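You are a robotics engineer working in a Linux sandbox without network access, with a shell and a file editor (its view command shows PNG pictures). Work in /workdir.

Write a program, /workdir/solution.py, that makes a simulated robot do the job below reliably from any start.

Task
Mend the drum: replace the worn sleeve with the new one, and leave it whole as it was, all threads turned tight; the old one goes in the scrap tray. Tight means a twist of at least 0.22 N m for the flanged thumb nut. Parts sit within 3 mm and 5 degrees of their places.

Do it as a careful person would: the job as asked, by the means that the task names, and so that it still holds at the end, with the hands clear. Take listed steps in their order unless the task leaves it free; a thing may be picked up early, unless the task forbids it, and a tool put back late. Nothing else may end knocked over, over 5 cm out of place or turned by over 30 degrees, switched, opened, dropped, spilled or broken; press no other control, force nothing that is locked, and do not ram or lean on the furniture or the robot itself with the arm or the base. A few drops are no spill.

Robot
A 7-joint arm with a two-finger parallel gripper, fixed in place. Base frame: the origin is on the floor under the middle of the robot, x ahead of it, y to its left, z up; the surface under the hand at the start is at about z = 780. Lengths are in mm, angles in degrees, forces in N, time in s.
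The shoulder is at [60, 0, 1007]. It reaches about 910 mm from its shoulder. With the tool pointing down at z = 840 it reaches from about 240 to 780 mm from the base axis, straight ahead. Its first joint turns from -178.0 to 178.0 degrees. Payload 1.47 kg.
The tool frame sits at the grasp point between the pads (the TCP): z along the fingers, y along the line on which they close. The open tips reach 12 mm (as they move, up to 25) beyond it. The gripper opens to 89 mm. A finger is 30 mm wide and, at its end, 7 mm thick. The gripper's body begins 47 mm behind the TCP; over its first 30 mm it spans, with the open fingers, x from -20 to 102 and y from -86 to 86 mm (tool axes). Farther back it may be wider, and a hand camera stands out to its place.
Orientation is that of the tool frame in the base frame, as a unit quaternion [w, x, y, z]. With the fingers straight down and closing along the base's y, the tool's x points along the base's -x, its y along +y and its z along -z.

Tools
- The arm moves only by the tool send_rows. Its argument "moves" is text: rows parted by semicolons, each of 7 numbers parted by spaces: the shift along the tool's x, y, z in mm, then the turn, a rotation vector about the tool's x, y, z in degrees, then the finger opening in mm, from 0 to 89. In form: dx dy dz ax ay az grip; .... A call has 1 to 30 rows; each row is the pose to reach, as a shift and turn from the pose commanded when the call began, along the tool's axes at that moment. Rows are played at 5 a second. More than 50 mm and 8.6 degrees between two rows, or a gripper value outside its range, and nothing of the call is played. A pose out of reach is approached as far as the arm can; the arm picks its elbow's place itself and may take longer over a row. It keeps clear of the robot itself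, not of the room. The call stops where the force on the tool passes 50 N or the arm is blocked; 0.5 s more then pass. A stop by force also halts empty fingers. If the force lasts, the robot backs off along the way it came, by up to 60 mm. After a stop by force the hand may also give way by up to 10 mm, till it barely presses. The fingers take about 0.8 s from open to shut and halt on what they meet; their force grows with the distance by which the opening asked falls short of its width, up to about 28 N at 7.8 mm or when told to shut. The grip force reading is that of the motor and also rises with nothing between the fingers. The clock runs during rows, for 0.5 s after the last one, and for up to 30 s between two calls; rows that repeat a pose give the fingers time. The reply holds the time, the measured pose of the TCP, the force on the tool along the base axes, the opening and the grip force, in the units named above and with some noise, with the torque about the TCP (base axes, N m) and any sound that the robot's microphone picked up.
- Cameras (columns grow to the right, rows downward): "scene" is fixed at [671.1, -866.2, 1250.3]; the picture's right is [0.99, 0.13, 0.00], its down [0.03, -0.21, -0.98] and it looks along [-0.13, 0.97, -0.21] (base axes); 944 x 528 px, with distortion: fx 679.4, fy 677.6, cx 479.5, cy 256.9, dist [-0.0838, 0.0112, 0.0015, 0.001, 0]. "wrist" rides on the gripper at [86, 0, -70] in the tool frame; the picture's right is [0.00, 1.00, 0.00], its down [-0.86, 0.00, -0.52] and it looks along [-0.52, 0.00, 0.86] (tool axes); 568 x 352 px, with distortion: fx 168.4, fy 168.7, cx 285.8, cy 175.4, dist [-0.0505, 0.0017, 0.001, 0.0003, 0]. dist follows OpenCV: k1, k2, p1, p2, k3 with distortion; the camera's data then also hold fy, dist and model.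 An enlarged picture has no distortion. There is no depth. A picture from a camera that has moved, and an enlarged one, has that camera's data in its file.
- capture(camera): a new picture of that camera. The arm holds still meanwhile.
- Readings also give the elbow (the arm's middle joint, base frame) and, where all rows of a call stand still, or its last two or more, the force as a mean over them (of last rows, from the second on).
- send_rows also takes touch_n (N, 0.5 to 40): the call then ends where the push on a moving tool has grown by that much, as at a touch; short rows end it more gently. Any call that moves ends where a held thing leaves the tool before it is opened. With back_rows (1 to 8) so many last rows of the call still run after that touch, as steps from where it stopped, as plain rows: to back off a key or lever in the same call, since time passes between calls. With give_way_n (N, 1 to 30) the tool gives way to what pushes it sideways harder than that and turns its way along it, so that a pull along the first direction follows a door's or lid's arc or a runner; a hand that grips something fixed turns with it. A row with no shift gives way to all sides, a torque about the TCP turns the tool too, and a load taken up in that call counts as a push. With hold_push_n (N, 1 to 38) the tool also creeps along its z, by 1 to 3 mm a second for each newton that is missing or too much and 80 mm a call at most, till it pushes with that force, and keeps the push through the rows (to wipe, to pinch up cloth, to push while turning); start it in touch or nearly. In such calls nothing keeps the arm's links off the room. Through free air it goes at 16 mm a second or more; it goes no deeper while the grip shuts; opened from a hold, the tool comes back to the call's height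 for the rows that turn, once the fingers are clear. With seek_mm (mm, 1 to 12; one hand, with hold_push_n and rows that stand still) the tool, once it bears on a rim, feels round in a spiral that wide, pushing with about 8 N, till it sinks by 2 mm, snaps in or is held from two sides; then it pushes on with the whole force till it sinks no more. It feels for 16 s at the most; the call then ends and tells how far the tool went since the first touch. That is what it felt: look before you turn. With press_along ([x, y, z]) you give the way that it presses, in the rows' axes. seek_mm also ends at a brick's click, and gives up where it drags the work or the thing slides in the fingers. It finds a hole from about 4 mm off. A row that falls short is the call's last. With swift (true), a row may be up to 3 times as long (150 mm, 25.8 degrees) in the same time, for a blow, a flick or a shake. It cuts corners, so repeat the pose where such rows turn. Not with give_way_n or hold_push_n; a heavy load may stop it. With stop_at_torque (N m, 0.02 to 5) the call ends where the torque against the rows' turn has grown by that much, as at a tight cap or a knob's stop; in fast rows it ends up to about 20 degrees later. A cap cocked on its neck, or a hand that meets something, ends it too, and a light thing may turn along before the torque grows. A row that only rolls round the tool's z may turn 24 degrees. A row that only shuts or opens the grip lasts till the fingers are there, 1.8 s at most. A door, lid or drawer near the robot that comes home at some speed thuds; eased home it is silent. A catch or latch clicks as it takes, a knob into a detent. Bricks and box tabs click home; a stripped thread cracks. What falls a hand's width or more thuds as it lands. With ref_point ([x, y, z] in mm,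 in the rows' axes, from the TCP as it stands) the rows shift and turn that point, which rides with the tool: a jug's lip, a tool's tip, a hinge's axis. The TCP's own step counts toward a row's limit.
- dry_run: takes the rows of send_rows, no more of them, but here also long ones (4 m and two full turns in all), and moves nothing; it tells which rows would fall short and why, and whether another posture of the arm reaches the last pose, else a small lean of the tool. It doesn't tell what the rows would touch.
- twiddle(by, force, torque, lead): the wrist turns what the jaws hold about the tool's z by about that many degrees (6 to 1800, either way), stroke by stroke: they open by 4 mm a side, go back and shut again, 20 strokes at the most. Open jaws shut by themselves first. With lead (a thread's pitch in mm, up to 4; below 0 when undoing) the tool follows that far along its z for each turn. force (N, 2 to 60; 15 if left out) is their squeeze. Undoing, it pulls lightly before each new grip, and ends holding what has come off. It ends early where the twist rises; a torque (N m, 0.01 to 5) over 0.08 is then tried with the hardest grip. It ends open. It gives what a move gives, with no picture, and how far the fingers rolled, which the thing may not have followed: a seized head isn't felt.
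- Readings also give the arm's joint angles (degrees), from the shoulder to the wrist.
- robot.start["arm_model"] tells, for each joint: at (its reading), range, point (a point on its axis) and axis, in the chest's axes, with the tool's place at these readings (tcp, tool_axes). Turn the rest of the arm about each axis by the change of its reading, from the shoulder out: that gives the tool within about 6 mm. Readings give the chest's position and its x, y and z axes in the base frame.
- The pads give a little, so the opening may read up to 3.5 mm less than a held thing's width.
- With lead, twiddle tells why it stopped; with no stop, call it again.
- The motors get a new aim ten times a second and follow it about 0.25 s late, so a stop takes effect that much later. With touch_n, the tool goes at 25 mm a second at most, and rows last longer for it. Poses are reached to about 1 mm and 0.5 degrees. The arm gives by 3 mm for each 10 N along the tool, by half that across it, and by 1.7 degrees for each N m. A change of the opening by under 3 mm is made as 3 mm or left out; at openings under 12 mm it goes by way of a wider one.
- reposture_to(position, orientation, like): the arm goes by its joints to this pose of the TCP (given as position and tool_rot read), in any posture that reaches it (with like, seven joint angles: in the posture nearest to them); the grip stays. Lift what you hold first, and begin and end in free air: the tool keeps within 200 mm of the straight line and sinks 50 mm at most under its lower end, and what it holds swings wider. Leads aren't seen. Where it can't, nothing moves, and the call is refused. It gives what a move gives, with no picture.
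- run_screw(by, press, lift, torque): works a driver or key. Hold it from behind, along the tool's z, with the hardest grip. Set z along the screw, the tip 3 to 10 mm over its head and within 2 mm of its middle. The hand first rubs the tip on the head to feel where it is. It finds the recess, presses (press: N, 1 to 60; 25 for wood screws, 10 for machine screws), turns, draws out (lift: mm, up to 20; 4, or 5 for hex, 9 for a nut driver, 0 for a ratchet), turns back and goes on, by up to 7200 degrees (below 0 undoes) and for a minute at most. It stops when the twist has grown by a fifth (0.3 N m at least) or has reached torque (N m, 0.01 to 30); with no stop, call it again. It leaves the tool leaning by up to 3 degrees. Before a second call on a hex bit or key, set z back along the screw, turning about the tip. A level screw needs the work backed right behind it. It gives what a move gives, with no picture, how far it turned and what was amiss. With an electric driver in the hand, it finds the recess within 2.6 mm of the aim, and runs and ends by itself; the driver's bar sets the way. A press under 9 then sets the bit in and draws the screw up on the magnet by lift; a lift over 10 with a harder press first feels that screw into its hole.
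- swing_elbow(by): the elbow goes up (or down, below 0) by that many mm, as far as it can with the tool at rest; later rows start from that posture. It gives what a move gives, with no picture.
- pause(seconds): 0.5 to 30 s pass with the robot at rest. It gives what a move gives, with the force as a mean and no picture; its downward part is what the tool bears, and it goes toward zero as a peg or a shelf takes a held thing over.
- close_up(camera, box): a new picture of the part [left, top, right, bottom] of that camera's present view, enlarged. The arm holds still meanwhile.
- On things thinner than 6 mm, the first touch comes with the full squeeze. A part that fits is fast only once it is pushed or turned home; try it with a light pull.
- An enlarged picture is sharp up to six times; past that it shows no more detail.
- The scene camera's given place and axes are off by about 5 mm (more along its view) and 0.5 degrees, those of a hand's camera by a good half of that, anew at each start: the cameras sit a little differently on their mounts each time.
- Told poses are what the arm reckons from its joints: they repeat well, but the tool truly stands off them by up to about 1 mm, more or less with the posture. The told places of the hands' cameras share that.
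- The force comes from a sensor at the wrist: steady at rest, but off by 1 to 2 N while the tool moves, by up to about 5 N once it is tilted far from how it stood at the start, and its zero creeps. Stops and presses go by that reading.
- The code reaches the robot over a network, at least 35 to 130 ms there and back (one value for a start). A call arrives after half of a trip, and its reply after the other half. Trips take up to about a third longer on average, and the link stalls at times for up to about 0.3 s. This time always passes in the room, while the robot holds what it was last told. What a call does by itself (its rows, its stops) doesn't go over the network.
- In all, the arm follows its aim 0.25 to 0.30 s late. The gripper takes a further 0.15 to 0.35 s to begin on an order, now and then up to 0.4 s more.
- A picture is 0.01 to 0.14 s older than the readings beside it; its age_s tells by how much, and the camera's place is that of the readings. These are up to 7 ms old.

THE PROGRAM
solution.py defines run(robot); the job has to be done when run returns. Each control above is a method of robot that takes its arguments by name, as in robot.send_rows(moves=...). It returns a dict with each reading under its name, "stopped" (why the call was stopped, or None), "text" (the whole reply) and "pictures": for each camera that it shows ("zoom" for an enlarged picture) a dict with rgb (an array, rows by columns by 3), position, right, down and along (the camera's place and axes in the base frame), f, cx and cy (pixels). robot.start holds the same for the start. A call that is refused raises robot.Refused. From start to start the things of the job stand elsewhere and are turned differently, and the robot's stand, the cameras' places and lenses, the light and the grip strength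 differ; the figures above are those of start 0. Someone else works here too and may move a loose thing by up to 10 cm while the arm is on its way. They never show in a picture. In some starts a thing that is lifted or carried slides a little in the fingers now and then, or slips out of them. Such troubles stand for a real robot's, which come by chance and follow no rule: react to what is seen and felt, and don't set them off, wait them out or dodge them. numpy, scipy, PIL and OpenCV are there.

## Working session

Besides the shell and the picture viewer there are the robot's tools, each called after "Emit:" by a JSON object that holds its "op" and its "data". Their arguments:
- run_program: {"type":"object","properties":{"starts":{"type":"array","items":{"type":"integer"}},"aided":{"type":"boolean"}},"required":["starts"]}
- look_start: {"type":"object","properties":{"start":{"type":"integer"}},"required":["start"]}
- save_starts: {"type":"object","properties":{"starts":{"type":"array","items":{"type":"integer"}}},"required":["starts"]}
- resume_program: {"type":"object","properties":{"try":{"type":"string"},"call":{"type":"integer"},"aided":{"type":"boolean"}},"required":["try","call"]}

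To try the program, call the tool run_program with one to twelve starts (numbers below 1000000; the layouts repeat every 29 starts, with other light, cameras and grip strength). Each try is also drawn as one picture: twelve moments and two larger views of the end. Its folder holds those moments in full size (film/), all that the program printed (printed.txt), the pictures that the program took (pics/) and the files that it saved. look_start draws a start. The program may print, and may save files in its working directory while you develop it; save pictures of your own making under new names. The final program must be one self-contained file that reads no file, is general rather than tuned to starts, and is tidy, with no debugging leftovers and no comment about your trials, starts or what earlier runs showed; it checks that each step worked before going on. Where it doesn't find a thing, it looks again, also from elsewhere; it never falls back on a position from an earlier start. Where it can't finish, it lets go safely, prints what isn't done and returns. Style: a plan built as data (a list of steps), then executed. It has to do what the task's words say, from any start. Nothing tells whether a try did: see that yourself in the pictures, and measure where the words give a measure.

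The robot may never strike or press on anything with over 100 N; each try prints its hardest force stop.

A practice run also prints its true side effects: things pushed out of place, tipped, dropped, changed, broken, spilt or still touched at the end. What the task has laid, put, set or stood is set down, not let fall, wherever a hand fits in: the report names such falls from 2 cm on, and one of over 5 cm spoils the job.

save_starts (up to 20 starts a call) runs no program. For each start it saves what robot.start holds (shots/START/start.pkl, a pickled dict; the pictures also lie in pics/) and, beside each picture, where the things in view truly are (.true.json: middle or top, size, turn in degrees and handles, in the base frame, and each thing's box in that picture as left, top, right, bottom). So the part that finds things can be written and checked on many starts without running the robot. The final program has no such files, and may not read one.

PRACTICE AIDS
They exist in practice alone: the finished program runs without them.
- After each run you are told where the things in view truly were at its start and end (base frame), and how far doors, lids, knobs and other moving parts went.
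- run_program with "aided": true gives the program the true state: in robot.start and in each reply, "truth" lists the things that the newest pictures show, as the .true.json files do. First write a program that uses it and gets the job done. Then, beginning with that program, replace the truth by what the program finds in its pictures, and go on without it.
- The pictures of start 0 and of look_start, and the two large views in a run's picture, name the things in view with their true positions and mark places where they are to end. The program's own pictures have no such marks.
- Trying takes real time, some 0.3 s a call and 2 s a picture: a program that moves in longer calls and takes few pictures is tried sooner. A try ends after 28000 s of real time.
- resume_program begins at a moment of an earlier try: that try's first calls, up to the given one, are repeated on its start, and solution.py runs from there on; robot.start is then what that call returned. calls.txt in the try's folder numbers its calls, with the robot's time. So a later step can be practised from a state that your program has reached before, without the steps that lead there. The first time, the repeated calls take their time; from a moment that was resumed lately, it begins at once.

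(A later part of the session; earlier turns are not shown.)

```bash
cd /workdir && cat src/d_map.py src/e_parts.py src/f_bench.py src/z_dev.py; cat lib.py build.sh
```

```text
def hand_points(opening):
    """Points on the outline of the hand and its camera, in tool axes."""
    half, tip = opening / 2, np.interp(opening, [30, 50, 66, 89], [25.5, 23.5, 20, 12.5])
    knuckle = np.interp(opening, [0, 89], [62, 86])

    def box(x0, x1, z0, z1):
        return [(x0, z0), (x1, z0), (x1, z1), (x0, z1)]

    solids = [([(-16, tip - 41), (16, tip - 41), (16, tip - 2), (14, tip), (-14, tip), (-16, tip - 2)], half, half + 8),
              (box(-10, 10, tip - 55, tip - 14), half + 15, half + 15),
              (box(-9, 9, -50, tip - 52), half + 22, half + 30),
              (box(-8, 8, -72, -47), 58, knuckle),
              ([(-21, -47), (29, -47), (29, -85), (38, -120), (38, -160), (-38, -160), (-33, -100), (-23, -80)], 0, 51),
              (box(-56, -33, -118, -81), 0, 17),
              ([(75, -80), (97, -66), (109, -86), (87, -101), (37, -130)], 0, 15)]
    points = []
    for corners, inner, outer in solids:
        corners = np.array(corners, float)
        for a, b in zip(corners, np.roll(corners, 1, 0)):
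            for x, z in np.linspace(a, b, int(length(b - a) / 10) + 1, endpoint=False):
                points += [(x, side * y, z) for y in np.linspace(inner, outer, int((outer - inner) / 11 + 1.9))
                           for side in (-1, 1)]
    return np.unique(points, axis=0)


def open_sight(view, arm, load=()):
    """Mask of the pixels of a wrist picture that the hand and its load do not hide."""
    points = hand_points(arm.width)
    points = np.vstack([points[(points[:, 2] > -100) & (points[:, 0] < 40)], *load]) @ arm.axes.T + arm.place
    mask = np.ones(view.rgb.shape[:2], np.float32)
    for pixel, depth in zip(view.project(points), (points - view.place) @ view.axes[:, 2]):
        if depth > 10:
            cv2.circle(mask, pixel.astype(int).tolist(), int(8 * view.lens[0, 0] / depth), 0, -1)
    return mask


class Relief:
    """Height of all that stands round a place, and the bare table there, from overlapping pictures."""
    CELL = 5.0
    REACH = 520.0
    LEVELS = np.arange(0.0, 281.0, 5.0)

    def __init__(self, pairs, middle):
        self.cells = grid(middle, self.REACH, self.CELL, TABLE)
        shape = (len(self.LEVELS), *self.cells.shape[:2])
        empty, surface = np.zeros(shape, np.int16), np.zeros(shape, np.int16)
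        for one, other in pairs:
            lookup = self.match(one, other)
            for k, level in enumerate(self.LEVELS):
                stretch = (one.place[2] - TABLE) / (one.place[2] - TABLE - level)
                above = level - lookup(one.place + (self.cells - one.place) * stretch)
                empty[k] += above > (15 if k else 80)
                surface[k] += np.abs(above) <= 15
        self.table = (surface[0] >= 2) & (surface[0] > 3 * empty[0])
        levels = self.LEVELS[:, None, None]
        lowest_air = np.where((empty >= 2) & (empty > surface), levels, self.LEVELS[-1] + 15).min(0)
        highest_solid = np.where((surface >= 3) & (surface > empty), levels, 0).max(0)
        self.height = ndimage.median_filter(np.maximum(lowest_air, highest_solid) - 12, 3)

    @staticmethod
    def match(one, other, step=2.0):
        """Stereo: gives for a point of the table's plane the height of what the first view sees there."""
        base = length((other.place - one.place) * FLAT)
        along = (other.place - one.place) * FLAT / base
        frame = np.array([along, np.cross(UP, along), UP])
        plane = at_height(one.place, TABLE) + grid([0, 0], 700, step, 0) @ frame
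        textures = []
        for view in (one, other):
            grey = view.sample(np.log(view.rgb.mean(-1) + 15), plane)
            detail = cv2.GaussianBlur(grey, (0, 0), 0.8) - cv2.GaussianBlur(grey, (0, 0), 4)
            detail /= np.sqrt(cv2.GaussianBlur(detail ** 2, (0, 0), 3) + 1e-4)
            textures.append(np.clip(128 + 30 * detail * view.sample(view.sight, plane), 0, 255).astype(np.uint8))
        matcher = cv2.StereoSGBM_create(-32, 112, 7, P1=600, P2=6000, disp12MaxDiff=1, preFilterCap=63,
                                        uniquenessRatio=8, speckleWindowSize=100, speckleRange=1,
                                        mode=cv2.STEREO_SGBM_MODE_HH4)
        shift = matcher.compute(*textures) / 16 * step
        valid = ((shift >= -32 * step) & (one.sample(one.sight, plane) > 0.99)
                 & (other.sample(other.sight, plane - shift[..., None] * along) > 0.99))
        heights = np.where(valid, (one.place[2] - TABLE) * shift / np.maximum(base + shift, 1), np.nan)
        heights -= np.median(heights[np.abs(heights) < 30]) if np.any(np.abs(heights) < 30) else 0

        def lookup(points):
            index = (points - plane[0, 0]) @ frame.T / step
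            return ndimage.map_coordinates(heights, [index[..., 1], index[..., 0]], order=0, cval=np.nan)
        return lookup
@dataclass(eq=False)
class Part:
    """A round part. Its steps are (radius, bottom, top); foot and axis tell where it is."""
    name: str
    colour: str | None
    steps: tuple
    bore: float
    hold: float
    tilt: float = 40.0
    foot: np.ndarray = None
    axis: np.ndarray = None

    @property
    def radius(self):
        return self.steps[-1][0]

    @property
    def height(self):
        return self.steps[-1][2]

    @property
    def girth(self):
        return max(step[0] for step in self.steps)

    @property
    def opening(self):
        return 2 * self.radius + 16

    @property
    def middle(self):
        return self.foot + self.height / 2 * self.axis


def make_parts():
    sleeve = dict(steps=((24.6, 0, 32),), bore=7.0, hold=28)
    ring = dict(steps=((20, 0.8, 11), (19.1, 11.9, 12)), bore=7.0, hold=22)
    parts = [Part('worn sleeve', 'beige', **sleeve), Part('lower ring', None, **ring),
             Part('blue sleeve', 'blue', **sleeve), Part('upper ring', None, **ring),
             Part('yellow sleeve', 'yellow', **sleeve),
             Part('nut', 'brass', ((20.8, 0, 3.2), (17.1, 10, 19.7)), bore=4.0, hold=21, tilt=0),
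             Part('new sleeve', 'red', **sleeve)]
    return {part.name: part for part in parts}


def outline(part, feet, axes, eye):
    """Points and directions of a part's edges for many poses, and which of them face the eye."""
    feet, axes = feet[:, None], np.broadcast_to(axes, feet.shape)[:, None]
    level = np.sum((eye - feet) * axes, -1, keepdims=True)
    out = eye - feet - level * axes
    away = np.maximum(length(out)[..., None], 1e-6)
    near = out / away
    side = np.cross(axes, near)
    points, directions, shown = [], [], []

    def circle(radius, z, count, over_face, wall=True):
        angle = np.linspace(0, 2 * np.pi, count, endpoint=False)[:, None]
        points.append(feet + z * axes + radius * (np.cos(angle) * near + np.sin(angle) * side))
        directions.append((np.cos(angle) * side - np.sin(angle) * near) * 2 * np.pi * radius / count)
        face = np.clip((2 * radius * over_face / away - 1) / 2, 0, 1)
        shown.append(np.maximum(face, wall & (np.cos(angle) * away > radius)))

    for (radius, bottom, top), above in zip(part.steps, [step[0] for step in part.steps[1:]] + [0]):
        circle(radius, top, 36, (level - top) * (above < radius / 2))
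        circle(radius, bottom, 36, (bottom - level) * (bottom < 1))
        cosine = np.minimum(radius / away, 1)
        for sign in (-1, 1):
            rim = feet + radius * (cosine * near + sign * np.sqrt(1 - cosine ** 2) * side)
            points.append(rim + np.linspace(bottom, top, 7)[1:-1, None] * axes)
            directions.append(np.broadcast_to(axes * (top - bottom) / 5, points[-1].shape))
            shown.append(np.repeat(cosine < 1, 5, 1))
    circle(part.bore, np.where(level > 0, part.height, 0), 16, np.maximum(level - part.height, -level), wall=False)
    return np.concatenate(points, 1), np.concatenate(directions, 1), np.concatenate(shown, 1)[..., 0]


def edge_score(view, part, feet, axes, slack, power=1.0, summed=False):
    """How well the picture's edges follow the part's outline, for many poses: up to 1 with power 1."""
    pixels_per_mm = view.lens[0, 0] / max(np.median((feet - view.place) @ view.axes[:, 2]), 50)
    field = view.edges(round(max(slack * pixels_per_mm, 0.6), 1), power)
    axes, scores = np.broadcast_to(axes, feet.shape), []
    for first in range(0, len(feet), 2000):
        points, directions, shown = outline(part, feet[first:first + 2000], axes[first:first + 2000], view.place)
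        pixels = view.project(points)
        run = (view.project(points + directions) - pixels) @ [1, 1j]
        found = ndimage.map_coordinates(field, [pixels[..., 1], pixels[..., 0]], order=1)
        weight = shown * np.abs(run) + 1e-9
        match = -np.real(found * np.exp(-2j * np.angle(run)))
        scores.append(np.sum(match * weight, 1) / (1 if summed else weight.sum(1)))
    return np.concatenate(scores)


def locate(view, part, guess, reach):
    """Foot of an upright part within reach of the guess, and how sure that is, from 0 to 1."""
    feet = grid(guess, reach, 2.0, guess[2]).reshape(-1, 3)
    foot = feet[edge_score(view, part, feet, UP, 0.7).argmax()]
    for span, step in ((2.0, 0.5), (0.5, 0.1)):
        feet = grid(foot, span, step, foot[2]).reshape(-1, 3)
        foot = feet[edge_score(view, part, feet, UP, 0.6, 0.7).argmax()]
    return foot, edge_score(view, part, foot[None], UP, 0.5)[0]


def locate_in_hand(view, part, place, axes):
    """Foot and axis of the held part in tool axes, and how sure they are, from 0 to 1."""
    pose = np.zeros(4)
    for spans, counts, slack in (((12, 0, 12, 24), (17, 1, 17, 13), 0.6), ((1.5, 1, 1.5, 6), (7, 5, 7, 9), 0.4),
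                                 ((0.6, 0.2, 0.6, 2), (7, 3, 7, 9), 0.3)):
        poses = pose + list(itertools.product(*(np.linspace(-s, s, n) for s, n in zip(spans, counts))))
        directions = turn(np.outer(part.tilt + poses[:, 3], [0, 1, 0])) @ -UP
        feet = GRIP + poses[:, :3] + (part.hold - part.height / 2) * turn([0, part.tilt, 0])[:, 2]
        feet -= part.height / 2 * directions
        best = edge_score(view, part, place + feet @ axes.T, directions @ axes.T, slack, 0.8, True).argmax()
        pose, foot, axis = poses[best], feet[best], directions[best]
    return foot, axis, edge_score(view, part, (place + axes @ foot)[None], axes @ axis, 0.4)[0]


def find_square(views, colour, side, guess, reach):
    """Middle and turn of a level square of the colour, and how clearly it stands out."""
    plane = grid(guess, reach + side, 3.0, guess[2])
    seen = sum(view.sample(view.sight, plane) for view in views)
    tint = sum(view.sample(view.sight * view.tint(colour), plane) for view in views) / np.maximum(seen, 1)
    allowed, found = length(plane - guess) <= reach, []
    for angle in range(0, 90, 3):
        beyond = np.abs(grid([0, 0], side, 3.0, 0) @ turn(angle * UP)).max(-1) - side / 2
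        inner, outer = (beyond > -12) & (beyond <= 0), (beyond > 0) & (beyond < 12)
        middle, score = best_of(plane, cv2.filter2D(tint, -1, inner / inner.sum() - outer / outer.sum()) - ~allowed)
        found.append((middle, angle, score))
    return max(found, key=lambda entry: entry[2])
def beyond_square(points, middle, angle, side):
    """How far the points lie outside a level square; below 0 inside it."""
    over = np.abs((points - middle) @ turn(angle * UP))[..., :2] - side / 2
    return length(np.maximum(over, 0)) + np.minimum(over.max(-1), 0)


def beyond_cylinder(points, foot, axis, radius, height):
    level = (points - foot) @ axis
    aside = length(points - foot - level[..., None] * axis) - radius
    return np.hypot(np.maximum(aside, 0), np.maximum(np.abs(level - height / 2) - height / 2, 0))


@dataclass
class Grasp:
    """A place for the grip point, the tool's axes there, and the room that is left round the hand."""
    point: np.ndarray
    axes: np.ndarray
    room: float
    cost: float


class Bench:
    """What is known of the things on the table, and where the hand fits between them."""

    def __init__(self, chain):
        self.chain = chain
        self.parts = make_parts()
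        self.stack = list(self.parts.values())[:-1]
        self.collar = Part('collar', None, ((22, 0, 5), (21.3, 5.9, 6)), bore=6.0, hold=0)
        self.arbor = self.tray = self.relief = None
        self.block_turn = self.tray_turn = 0.0

    def stack_top(self):
        return SEAT + sum(part.height for part in self.stack)

    def set_arbor(self, place):
        self.arbor, level = at_height(place, TABLE), BLOCK_TOP
        for part in [self.collar, *self.stack]:
            part.foot, part.axis = at_height(place, level), UP
            level += part.height

    def loose_parts(self):
        return [part for part in self.parts.values() if part.foot is not None and part not in self.stack]

    def ground(self, points):
        """Height of what a part would stand on at the points."""
        return np.select([beyond_square(points, self.arbor, self.block_turn, BLOCK_SIDE) < 0,
                          beyond_square(points, self.tray, self.tray_turn, TRAY_SIDE) < 0],
                         [BLOCK_TOP, TRAY_FLOOR], TABLE)

    def set_relief(self, relief):
        """Keep the relief as the map of all that is not a thing of the job."""
        cells, height = relief.cells, relief.height
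        known = (height < 65) & ((beyond_square(cells, self.arbor, self.block_turn, BLOCK_SIDE) < 18)
                                 | (beyond_square(cells, self.tray, self.tray_turn, TRAY_SIDE) < 20))
        known |= length(cells - self.arbor) < 50
        for part in self.loose_parts():
            known |= (length((cells - part.middle) * FLAT) < 45) & (TABLE + height < part.middle[2] + 45)
        height = np.where(known | (height < 20), -1, ndimage.grey_closing(height, 9) + 8)
        levels = np.arange(0, height.max() + 60, relief.CELL)
        self.relief = relief
        self.distance = ndimage.distance_transform_edt(levels[:, None, None] > height, relief.CELL)
        top = ndimage.binary_opening(ndimage.binary_closing(relief.table | known | (height > 0), iterations=2), iterations=3)
        self.from_edge = ndimage.distance_transform_edt(top, relief.CELL)

    def room(self, points, skip=()):
        """Free distance round the points. That to the job's own things counts more, as they are known better."""
        index = (points - self.relief.cells[0, 0]) / self.relief.CELL
        other = ndimage.map_coordinates(self.distance, np.moveaxis(index, -1, 0)[::-1], order=1, mode='nearest')
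        z = points[..., 2]
        block = np.maximum(beyond_square(points, self.arbor, self.block_turn, BLOCK_SIDE), 0)
        wall = np.maximum(np.abs(beyond_square(points, self.tray, self.tray_turn, TRAY_SIDE) + 2) - 5, 0)
        own = [np.hypot(block, np.maximum(z - BLOCK_TOP, 0)), np.hypot(wall, np.maximum(z - TRAY_RIM, 0))]
        if 'drum' not in skip:
            own.append(beyond_cylinder(points, self.arbor, UP, 8, ARBOR_TIP - TABLE))
            own.append(beyond_cylinder(points, self.arbor, UP, 25, self.stack_top() - TABLE))
        own += [beyond_cylinder(points, part.foot, part.axis, part.girth, part.height)
                for part in self.loose_parts() if part not in skip]
        return np.minimum(other, 2.5 * np.min(own, 0))

    def arm_room(self, joints, opening, skip=(), load=(), lift=0.0):
        """Least room round the hand, its load and the forearm, for each set of joint angles."""
        points, hinges, tcp, tool = self.chain.forward(joints)
        hand = np.vstack([hand_points(opening), *load])
        tcp, wrist = tcp + np.outer(lift, UP), points[:, 5] + np.outer(lift, UP)
        balls = [(tcp - back * tool[:, :, 2], 38) for back in (185, 215, 245)]
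        balls += [(wrist + aside * hinges[:, 5], 48) for aside in (-35, 0, 35)]
        balls += [(wrist - back * hinges[:, 4], 55) for back in (60, 120, 180, 240)]
        rooms = [self.room(middle, skip) - radius for middle, radius in balls]
        rooms = [np.where(middle[:, 2] - radius > TABLE + 320, 99, room) for room, (middle, radius) in zip(rooms, balls)]
        rooms.append(np.concatenate([self.room(tcp[k:k + 200, None] + hand @ tool[k:k + 200].transpose(0, 2, 1), skip).min(1)
                                     for k in range(0, len(tcp), 200)]))
        return np.min(rooms, 0)

    def strain(self, points, axes):
        """Joint angles that bring the grip point to the points, and how awkward they are."""
        joints, reached = self.chain.solve(points - axes @ GRIP, axes)
        low, high = np.array([-150, -15, -90, 35, -85, 35, -130]), np.array([150, 80, 90, 128, 85, 135, 130])
        over = np.maximum(np.maximum(low - joints, joints - high), 0)
        return joints, np.where(reached & (over.max(1) < 22), (over ** 2).sum(1) / 30, np.inf)

    def swing(self, point, axes):
        """How far the camera's side is turned from the line between shoulder and point."""
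        return wrap(bearing(axes[:, 0]) - bearing(point - self.chain.shoulder))

    def grasp(self, points, tilt, opening, skip=(), swing=None, costs=0.0, spacing=5):
        """The best way for the hand to come straight down to one of the points, or None."""
        points = np.reshape(points, (-1, 3))
        swings = np.arange(-160, 161, spacing)
        axes = lean((bearing(points - self.chain.shoulder)[:, None] + swings).ravel(), tilt)
        detour = 0 * swings if swing is None else np.abs(swings - swing) / 35
        costs = ((costs + np.zeros(len(points)))[:, None] + detour).ravel()
        points = np.repeat(points, len(swings), 0)
        joints, strain = self.strain(points, axes)
        costs += strain + self.strain(at_height(points, HOVER), axes)[1]
        fit = np.flatnonzero(np.isfinite(costs))
        if not len(fit):
            return None
        room = self.arm_room(joints[fit], opening, skip)
        costs = costs[fit] + 600 / np.clip(room, 0.1, 50)
        best = costs.argmin()
        return Grasp(points[fit[best]], axes[fit[best]], room[best], costs[best]) if room[best] > 3 else None

    def arbor_grasp(self, part, level):
        return self.grasp(at_height(self.arbor, level + part.hold), part.tilt, part.opening, ('drum', part))

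    def table_grasp(self, part, swing=None):
        return self.grasp(part.foot + part.hold * UP, part.tilt, part.opening, (part,), swing)

    def tray_grasp(self, part):
        return self.grasp(at_height(self.tray, TRAY_FLOOR + part.hold), part.tilt, part.opening, (part,))

    def vantage(self, target, slant, swing):
        """A grip point and upright tool axes from which the camera sees the target that far off the vertical."""
        swings = np.arange(-135, 136, 15)
        headings = bearing(target - self.chain.shoulder) + swings
        axes = lean(headings)
        eyes = at_height(target, HOVER + 90)
        eyes = eyes + (eyes - target)[2] * np.tan(np.radians(slant)) * toward(headings)
        points = eyes + axes @ (GRIP - CAMERA)
        joints, strain = self.strain(points, axes)
        sight = self.room(np.linspace(target, eyes, 12)[3:], self.loose_parts()).min(0)
        costs = strain + np.abs(swings - swing) / 35 - np.minimum(sight, 60) / 3 + 1e3 * (self.arm_room(joints, 89) < 15)
        best = costs.argmin()
        return (points[best], axes[best]) if costs[best] < 500 else None

    def lanes(self):
        """Points that the hand has yet to pass at the drum, at the tray and at the new sleeve."""
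        worn, new = self.parts['worn sleeve'], self.parts['new sleeve']
        grasps = [self.arbor_grasp(worn, SEAT), self.tray_grasp(worn) if worn in self.stack else None,
                  self.table_grasp(new) if new in self.loose_parts() else None]
        points = np.vstack([self.arbor] + [g.point + (hand_points(new.opening) - GRIP) @ g.axes.T for g in grasps if g])
        return points[points[:, 2] < TABLE + 50]

    def free_spot(self, part, swing):
        """The grasp at a bare spot of the table where the part is out of the way."""
        spots, from_edge = self.relief.cells[::5, ::5].reshape(-1, 3), self.from_edge[::5, ::5].ravel()
        gap = np.min([self.room(spots + 15 * UP, (part,)),
                      beyond_square(spots, self.arbor, self.block_turn, BLOCK_SIDE),
                      beyond_square(spots, self.tray, self.tray_turn, TRAY_SIDE),
                      *(length((spots - other.middle) * FLAT) - other.girth
                        for other in self.loose_parts() if other is not part)], 0)
        lane = length((spots[:, None] - self.lanes()) * FLAT).min(1)
        over_things = self.room(np.linspace(self.arbor, spots, 12) + 100 * UP, ('drum',)).min(0) < 25
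        costs = (length(spots - self.arbor) / 20 + 40 * (lane < 45) + 6 * over_things
                 - np.minimum(gap, 70) / 3 - np.minimum(from_edge, 150) / 5)
        order = [k for k in np.argsort(costs) if gap[k] > 45 and from_edge[k] > 65]
        for first in range(0, len(order), 100):
            some = order[first:first + 100]
            grasp = self.grasp(spots[some] + part.hold * UP, part.tilt, part.opening, (part,), swing, costs[some], 20)
            if grasp and grasp.room > 15:
                return grasp
        return None


import pickle, traceback, functools, time
_run = run
_L = dict(f=None, depth=0, clock=0, shots=[], job=None, truth=[], calls=0, stack=[])
def _fmt(x):
    if isinstance(x, Part): return x.name
    if isinstance(x, Grasp): return 'G(%s h%.0f room%.0f c%.0f)' % (_fmt(x.point), bearing(x.axes[:, 0]), x.room, x.cost)
    if isinstance(x, np.ndarray):
        if x.shape == (3, 3): return 'h%.0f/t%.0f' % (bearing(x[:, 0]), np.degrees(np.arcsin(-x[2, 0])))
        return '[' + ' '.join('%.1f' % v if abs(x).max() > 1.01 else '%.2f' % v for v in x) + ']' if x.ndim == 1 and len(x) < 9 else '..'
    if isinstance(x, (float, np.floating)): return '%.2f' % x
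    if isinstance(x, (tuple, list)): return '(' + ' '.join(map(_fmt, x)) + ')' if len(x) < 7 else '..'
    if x is None or isinstance(x, (str, int, bool, np.bool_, np.integer)): return str(x)
    return '.'
def _log(*a):
    print('%6.1f #%d %s%s' % (_L['clock'], _L['calls'], ' ' * _L['depth'], ' '.join(map(_fmt, a))), file=_L['f'], flush=True)
def _wrap(fn, enter=True):
    @functools.wraps(fn)
    def w(*a, **k):
        if enter: _log('>' + fn.__name__, *a[1:])
        _L['depth'] += 1; _L['stack'].append(fn.__name__)
        try: r = fn(*a, **k)
        except Trouble as e:
            if not getattr(e, 'told', 0): e.told = 1; _log('TROUBLE', str(e)); _L['troubles'].append('%d %s' % (_L['clock'], str(e)[:70]))
            raise
        finally: _L['depth'] -= 1; _L['stack'].pop()
        if r is not None or not enter: _log('<' + fn.__name__, *[x for x in a if isinstance(x, Part)], r)
        return r
    return w
class _Robot:
    def __init__(s, r): s._r = r; s.start = r.start; s.Refused = r.Refused
    def __getattr__(s, n):
        def call(**k):
            if _L['clock'] > _LIMIT: raise SystemError('time limit')
            r = getattr(s._r, n)(**k); _L['calls'] += 1
            _L['clock'] = r.get('clock', _L['clock'])
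            if 'position' in r:
                _log('.', n[:4], len(k.get('moves', '').split(';')), *['%s=%s' % (a[:5], b) for a, b in k.items() if a in ('touch_n', 'stop_at_torque')], np.array(r['position']), 'F', np.array(r.get('mean force') or r['ft_force']) + 0., 'T%.2f w%.1f' % (r['wrist_torque'][2], r['gripper_width']), 'j3=%d' % r['joint angles'][2], (r['stopped'] or '').replace('the force on the tool changed by as much as was asked', 'touch').split(';')[0][8:], *[str(v) for a, v in r.items() if 'sound' in a or 'heard' in a])
            for cam, p in r.get('pictures', {}).items():
                j = _L['job']; a = j.arm
                T = [t for t in r.get('truth', []) if 'centre' in t]
                _L['shots'].append(dict(tag='/'.join(_L['stack']), pic=p, truth=r.get('truth'), place=a.place, axes=a.axes, width=a.width, mount=j.eye.mount, held=j.held and j.held.name, clock=_L['clock']))
                T = [t for t in T if t['name'].split()[-1] in ('sleeve', 'ring', 'nut', 'block')]
                if _L['stack'][-1:] in (['see_hold'], ['pick_up']): T = sorted(T, key=lambda t: length((np.array(t['centre']) - a.place) * [1, 1, .5]))[:1]
                else: T = [t for t in T if t['name'] == 'arbor block']
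                _log('PIC', len(_L['shots']) - 1, cam, *['%s %s tilt%s hand%s' % (t['name'], t['centre'], t['tilt'], _fmt((np.array(t['centre']) - a.place) @ a.axes)) for t in T])
            return r
        return call
for _n, _f in list(vars(Job).items()):
    if callable(_f) and _n not in ('__init__', 'swing', 'load', 'check_grip', 'rise', 'travel', 'close_on', 'descend'): setattr(Job, _n, _wrap(_f))
PLAN = [(getattr(Job, s[0].__name__), *s[1:]) for s in PLAN]
locate, find_square, Eye.calibrate = _wrap(locate, False), _wrap(find_square, False), _wrap(Eye.calibrate, False)
_init = Job.__init__
def _init2(s, r): _init(s, r); _L['job'] = s
Job.__init__ = _init2
_LIMIT = 1500
def run(robot):
    _L.update(f=open('log.txt', 'w'), shots=[], troubles=[], clock=0, calls=0)
    try: _run(_Robot(robot))
    except Exception: print(traceback.format_exc()[-500:]); _log(traceback.format_exc())
    j = _L['job']; _log('mount', j.eye.mount, 'cpu', time.process_time())
    if _L['troubles']: print(len(_L['troubles']), _L['troubles'][:4])
    pickle.dump(dict(start=robot.start, shots=_L['shots'], relief=j.bench.relief and j.bench.relief.__dict__, mount=j.eye.mount), open('shots.pkl', 'wb'))
import glob,pickle,time,sys,os
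for f in sorted(glob.glob('/workdir/src/[a-y]*.py')): exec(compile(open(f).read(),f,'exec'))
from mont import mont
from lay import truth
np.set_printoptions(precision=2,suppress=True,linewidth=200)
def where(T,name): return [np.array(t.get('centre',t.get('top'))) for t in T if t['name']==name]
#!/bin/bash
cd /workdir
python3 - "$1" <<'P'
import glob,sys
s='\n\n'.join(open(f).read().rstrip('\n')+'\n' for f in sorted(glob.glob('src/[a-y]*.py')))
if sys.argv[1]!='final': s+=open('src/z_dev.py').read()
if sys.argv[1] not in ('final','dev'): s+=open(sys.argv[1]).read()
open('solution.py','w').write(s)
P
python3 -c "import solution" && wc -l solution.py; python3 -m pyflakes solution.py 2>/dev/null | head
```

```bash
cd /workdir && ls runs/010_start7 runs/010_start11; grep -n -v "send_rows" runs/010_start11/log.txt | tail -60 | cut -c1-220
```

```text
runs/010_start11:
calls.txt
film
film.png
log.txt
pics
printed.txt
shots.pkl
solution.py

runs/010_start7:
calls.txt
film
film.png
log.txt
pics
printed.txt
shots.pkl
solution.py
482: 514.9 #244      . send 8 [636.1 112.4 1016.4] F [0.10 -0.10 0.20] T0.01 w65.1 j3=14 
483: 514.9 #245      PIC 46 zoom arbor block [700.0, 72.0, 867.0] tilt0 hand[23.5 71.6 149.5]
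484: 514.9 #245     <look_from_above .
485: 514.9 #245     >sight_part . new sleeve [617.2 94.9 780.0] 150
486: 514.9 #245      <locate new sleeve ([700.4 76.0 804.0] 0.44)
487: 514.9 #245     >look_from_above [702.2 -52.3 780.0] 150
488: 518.1 #246      . send 8 [725.3 -39.7 1015.4] F [0.00 -0.30 0.10] T0.00 w65.1 j3=8 
489: 518.1 #247      PIC 47 zoom arbor block [700.0, 72.0, 867.0] tilt0 hand[25.5 -111.4 148.6]
490: 518.1 #247     <look_from_above .
491: 518.1 #247     >sight_part . new sleeve [702.2 -52.3 780.0] 150
492: 518.1 #247      <locate new sleeve ([787.5 95.0 780.0] 0.60)
493: 518.1 #247     <sight_part new sleeve [787.5 95.0 780.0]
494: 518.1 #247    TROUBLE the new sleeve was not at its place
495: 518.1 #247 >fit new sleeve
496: 518.1 #247  >fetch new sleeve
497: 518.1 #247   >pick_up new sleeve
498: 518.1 #247    >search new sleeve
499: 518.1 #247     >look_from_above [787.5 95.0 780.0] 150
500: 518.1 #247     >look_from_above [957.5 95.0 780.0] 150
501: 518.1 #247     >look_from_above [872.5 242.2 780.0] 150
502: 518.1 #247     >look_from_above [702.5 242.2 780.0] 150
503: 518.1 #247     >look_from_above [617.5 95.0 780.0] 150
504: 521.4 #248      . send 8 [635.9 112.8 1015.8] F [0.20 0.00 0.10] T0.01 w65.1 j3=17 
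505: 521.4 #249      PIC 48 zoom arbor block [700.0, 72.0, 867.0] tilt0 hand[23.4 71.8 149.0]
506: 521.4 #249     <look_from_above .
507: 521.4 #249     >sight_part . new sleeve [617.5 95.0 780.0] 150
508: 521.4 #249      <locate new sleeve ([701.1 75.7 804.0] 0.42)
509: 521.4 #249     >look_from_above [702.5 -52.3 780.0] 150
510: 524.7 #250      . send 9 [725.8 -39.6 1015.9] F [-0.10 0.00 0.00] T0.00 w65.1 j3=10 
511: 524.7 #251      PIC 49 zoom arbor block [700.0, 72.0, 867.0] tilt0 hand[25.2 -111.1 149.4]
512: 524.7 #251     <look_from_above .
513: 524.7 #251     >sight_part . new sleeve [702.5 -52.3 780.0] 150
514: 524.7 #251      <locate new sleeve ([787.5 95.0 780.0] 0.59)
515: 524.7 #251     <sight_part new sleeve [787.5 95.0 780.0]
516: 524.7 #251    TROUBLE the new sleeve was not at its place
517: 524.7 #251 >fit new sleeve
518: 524.7 #251  >fetch new sleeve
519: 524.7 #251   >pick_up new sleeve
520: 524.7 #251    >search new sleeve
521: 524.7 #251     >look_from_above [787.5 95.0 780.0] 150
522: 524.7 #251     >look_from_above [957.5 95.0 780.0] 150
523: 524.7 #251     >look_from_above [872.5 242.3 780.0] 150
524: 524.7 #251     >look_from_above [702.5 242.3 780.0] 150
525: 524.7 #251     >look_from_above [617.5 95.0 780.0] 150
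526: 528.2 #252      . send 9 [636.8 113.2 1015.5] F [-0.10 0.00 0.20] T0.00 w65.1 j3=16 
527: 528.2 #253      PIC 50 zoom arbor block [700.0, 72.0, 867.0] tilt0 hand[22.7 72.1 148.4]
528: 528.2 #253     <look_from_above .
529: 528.2 #253     >sight_part . new sleeve [617.5 95.0 780.0] 150
530: 528.2 #253      <locate new sleeve ([700.6 75.9 804.0] 0.42)
531: 528.2 #253     >look_from_above [702.5 -52.2 780.0] 150
532: 531.7 #254      . send 9 [725.8 -39.6 1016.0] F [-0.30 -0.10 0.10] T0.01 w65.1 j3=9 
533: 531.7 #255      PIC 51 zoom arbor block [700.0, 72.0, 867.0] tilt0 hand[25.6 -111.7 149.0]
534: 531.7 #255     <look_from_above .
535: 531.7 #255     >sight_part . new sleeve [702.5 -52.2 780.0] 150
536: 531.7 #255      <locate new sleeve ([787.4 94.6 780.0] 0.59)
537: 531.7 #255     <sight_part new sleeve [787.4 94.6 780.0]
538: 531.7 #255    TROUBLE the new sleeve was not at its place
539: 531.7 #255 >withdraw
540: 534.3 #256  . send 3 [635.9 -34.0 1104.2] F [-0.10 0.00 -0.30] T0.01 w65.1 j3=10 
541: 534.3 #256 mount [-1.3 3.0 0.1 0.0 -0.1 -0.1] cpu 43.99
```

```bash
cd /workdir && grep -E "TROUBLE|>lay_aside|>scrap|>fit|>set_down|>hover|<find_square|<sight_arbor" runs/010_start11/log.txt | head -50 | cut -c1-200; cat m2.py; cat p1.py | head -40
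```

```text
  43.4 #45  <find_square ([700.7 74.5 804.0] 3 0.12)
  43.4 #45  <find_square ([394.7 -9.5 815.0] 72 0.34)
  43.4 #45 >lay_aside nut
  43.4 #45     >hover G([700.7 71.5 780.0] h-138 room0 c0) drum
  68.0 #48     <sight_arbor True
 177.2 #100  >set_down G([580.7 76.5 801.0] h28 room40 c-25) table
 177.2 #100   >hover G([580.7 76.5 801.0] h28 room40 c-25) table
 197.6 #107 >lay_aside yellow sleeve
 197.6 #107     >hover G([700.9 71.3 926.0] h141 room53 c12) drum
 204.5 #110     <sight_arbor True
 224.9 #123  >set_down G([805.7 -123.5 808.0] h-129 room42 c-20) table
 224.9 #123   >hover G([805.7 -123.5 808.0] h-129 room42 c-20) table
 254.8 #132 >lay_aside upper ring
 254.8 #132     >hover G([700.3 71.7 908.0] h146 room49 c12) drum
 269.8 #136     <sight_arbor True
 290.5 #148  >set_down G([455.7 101.5 802.0] h-66 room23 c-5) table
 290.5 #148   >hover G([455.7 101.5 802.0] h-66 room23 c-5) table
 317.7 #157 >lay_aside blue sleeve
 317.7 #157     >hover G([700.2 71.9 882.0] h151 room40 c17) drum
 329.8 #161     <sight_arbor True
 349.8 #172  >set_down G([280.7 76.5 808.0] h19 room37 c4) table
 349.8 #172   >hover G([280.7 76.5 808.0] h19 room37 c4) table
 372.5 #180 >lay_aside lower ring
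 372.5 #180     >hover G([699.9 71.9 864.0] h151 room37 c19) drum
 379.2 #183     <sight_arbor True
 405.9 #198  >set_down G([755.7 -48.5 802.0] h-104 room16 c1) table
 405.9 #198   >hover G([755.7 -48.5 802.0] h-104 room16 c1) table
 434.8 #207 >scrap worn sleeve
 434.8 #207     >hover G([700.2 71.5 838.0] h151 room30 c23) drum
 447.9 #211     <sight_arbor True
 479.7 #228   <find_square ([391.7 -9.5 815.0] 72 0.53)
 479.7 #228  >set_down G([391.7 -9.5 812.0] h28 room28 c22) scrap tray
 479.7 #228   >hover G([391.7 -9.5 812.0] h28 room28 c22) scrap tray
 498.9 #235 >fit new sleeve
 505.5 #239    TROUBLE the new sleeve was not at its place
 505.5 #239 >fit new sleeve
 511.6 #243    TROUBLE the new sleeve was not at its place
 511.6 #243 >fit new sleeve
 518.1 #247    TROUBLE the new sleeve was not at its place
 518.1 #247 >fit new sleeve
 524.7 #251    TROUBLE the new sleeve was not at its place
 524.7 #251 >fit new sleeve
 531.7 #255    TROUBLE the new sleeve was not at its place
from lib import *
from types import SimpleNamespace as NS
def load(f):
    D=pickle.load(open(f,'rb')); V=[]
    for v in D['views']:
        w=View(v['pic']); w.sight=open_sight(w,NS(width=89,axes=v['axes'],place=v['place'])); w.tag=v['tag']; V.append(w)
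    T={}
    for v in D['views']:
        for t in v['truth']: T[(t['name'],tuple(t.get('centre',t.get('top'))))]=t
    return D,V,list(T.values())
def draw(R,T,k=2):
    im=cv2.applyColorMap(np.clip((R.height+50)/340*255,0,255).astype(np.uint8),cv2.COLORMAP_TURBO); im[R.table&(R.height<18)]=255
    im=cv2.resize(im,None,fx=k,fy=k,interpolation=cv2.INTER_NEAREST)
    for t in T:
        a=np.radians(t['yaw']);M=np.array([[np.cos(a),-np.sin(a)],[np.sin(a),np.cos(a)]])
        P=np.array([[1,1],[1,-1],[-1,-1],[-1,1]])*np.array(t['size'][:2])/2@M.T+t.get('centre',t.get('top'))[:2]
        cv2.polylines(im,[np.round(((P-R.cells[0,0,:2])/5+.5)*k).astype(np.int32)],True,(0,0,0),1)
    return im
if __name__=='__main__':
  ims=[]
  for f in sorted(glob.glob(f'runs/{sys.argv[1]}_*/survey.pkl')):
    D,V,T=load(f); t=time.time()
    P=[(V[k],V[k+1]) for k in range(13) if k!=6]; P+=[p[::-1] for p in P]
    R=Relief(P,where(T,'arbor block')[0]); print('%.1f'%(time.time()-t),end=' ')
    ims.append(draw(R,T))
  mont(ims,4,'v/a.png',0.9)
from m2 import *
def find_sleeve(B,V,part):
    feet=grid(B.arbor,420,6,TABLE); feet[...,2]=B.ground(feet)
    seen=sum(v.sample(v.sight,feet) for v in V)
    sc=sum(v.wall_tint('red',feet,25,32) for v in V)/np.maximum(seen,3)
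    sc[beyond_square(feet,B.tray,B.tray_turn,TRAY_SIDE)<20]=0
    f,s=best_of(feet,sc); s2=sc[length(feet-f)>70].max()
    g=grid(f,10,1,f[2]).reshape(-1,3)
    f2,e=best_of(g,np.mean([edge_score(v,part,g,UP,1) for v in V if v.sample(v.sight,f[None])>0.5],0))
    return f,f2,s,s2,e
ims=[]
for f in sorted(glob.glob(f'runs/{sys.argv[1]}_*/survey.pkl')):
    D,V,T=load(f); B=Bench(Chain(D['start'])); V=V[:14]
    B.set_arbor(where(T,'arbor block')[0]); tr={t['name']:t for t in T}
    t0=time.time()
    m,B.block_turn,sb=find_square(V,'green',120,at_height(B.arbor,804),6)
    B.tray,B.tray_turn,st=find_square(V,'orange',130,at_height(B.arbor,815),480)
    N=B.parts['new sleeve']; f1,N.foot,s,s2,e=find_sleeve(B,V,N); N.axis=UP; n=where(T,'new sleeve')[0]
    print(f[14:16],'blk %d %.2f'%((B.block_turn-tr['arbor block']['yaw']+45)%90-45,sb),'tray',(B.tray-where(T,'scrap')[0])[:2].round(),'%d %.2f'%((B.tray_turn-tr['scrap']['yaw']+45)%90-45,st),'new',(f1-n)[:2],(N.middle-n),'%.2f %.2f %.2f'%(s,s2,e),'t%.0f'%(time.time()-t0))
    cache=f.replace('survey','relief')
    if os.path.exists(cache): R=Relief.__new__(Relief); R.__dict__=pickle.load(open(cache,'rb'))
    else:
        P=[(V[k],V[k+1]) for k in range(13) if k!=6]; P+=[p[::-1] for p in P]; R=Relief(P,B.arbor); pickle.dump(R.__dict__,open(cache,'wb'))
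    t0=time.time(); B.set_relief(R); im=draw(R,T); o=[]
    def show(g,col):
        if g is None: o.append('NONE'); return 0
        o.append('%d/%d/%d'%(wrap(bearing(g.axes[:,0])-bearing(g.point-B.chain.shoulder)),g.room,g.cost))
        px=lambda p:np.round(((p-R.cells[0,0])[:2]/5+.5)*2).astype(int).tolist()
        cv2.circle(im,px(g.point),9,col,2); cv2.line(im,px(g.point),px(g.point+146*toward(bearing(g.axes[:,0]))),col,1); return B.side(g.point,g.axes)
    side=0
    while B.stack:
        p=B.stack[-1]; 
        if p.tilt: side=show(B.arbor_grasp(p,p.foot[2],side),(0,0,0))
        B.stack.pop(); p.foot=None
        if B.stack: g=B.free_spot(p,side); show(g,(255,0,255)); p.foot=at_height(g.point,780) if g else None
        else: show(B.tray_grasp(p,side),(0,128,255))
    show(B.table_grasp(N,side),(0,0,255))
    print('   ',*o,'t%.0f'%(time.time()-t0)); ims.append(im)
mont(ims,4,'v/a.png',0.9)
```

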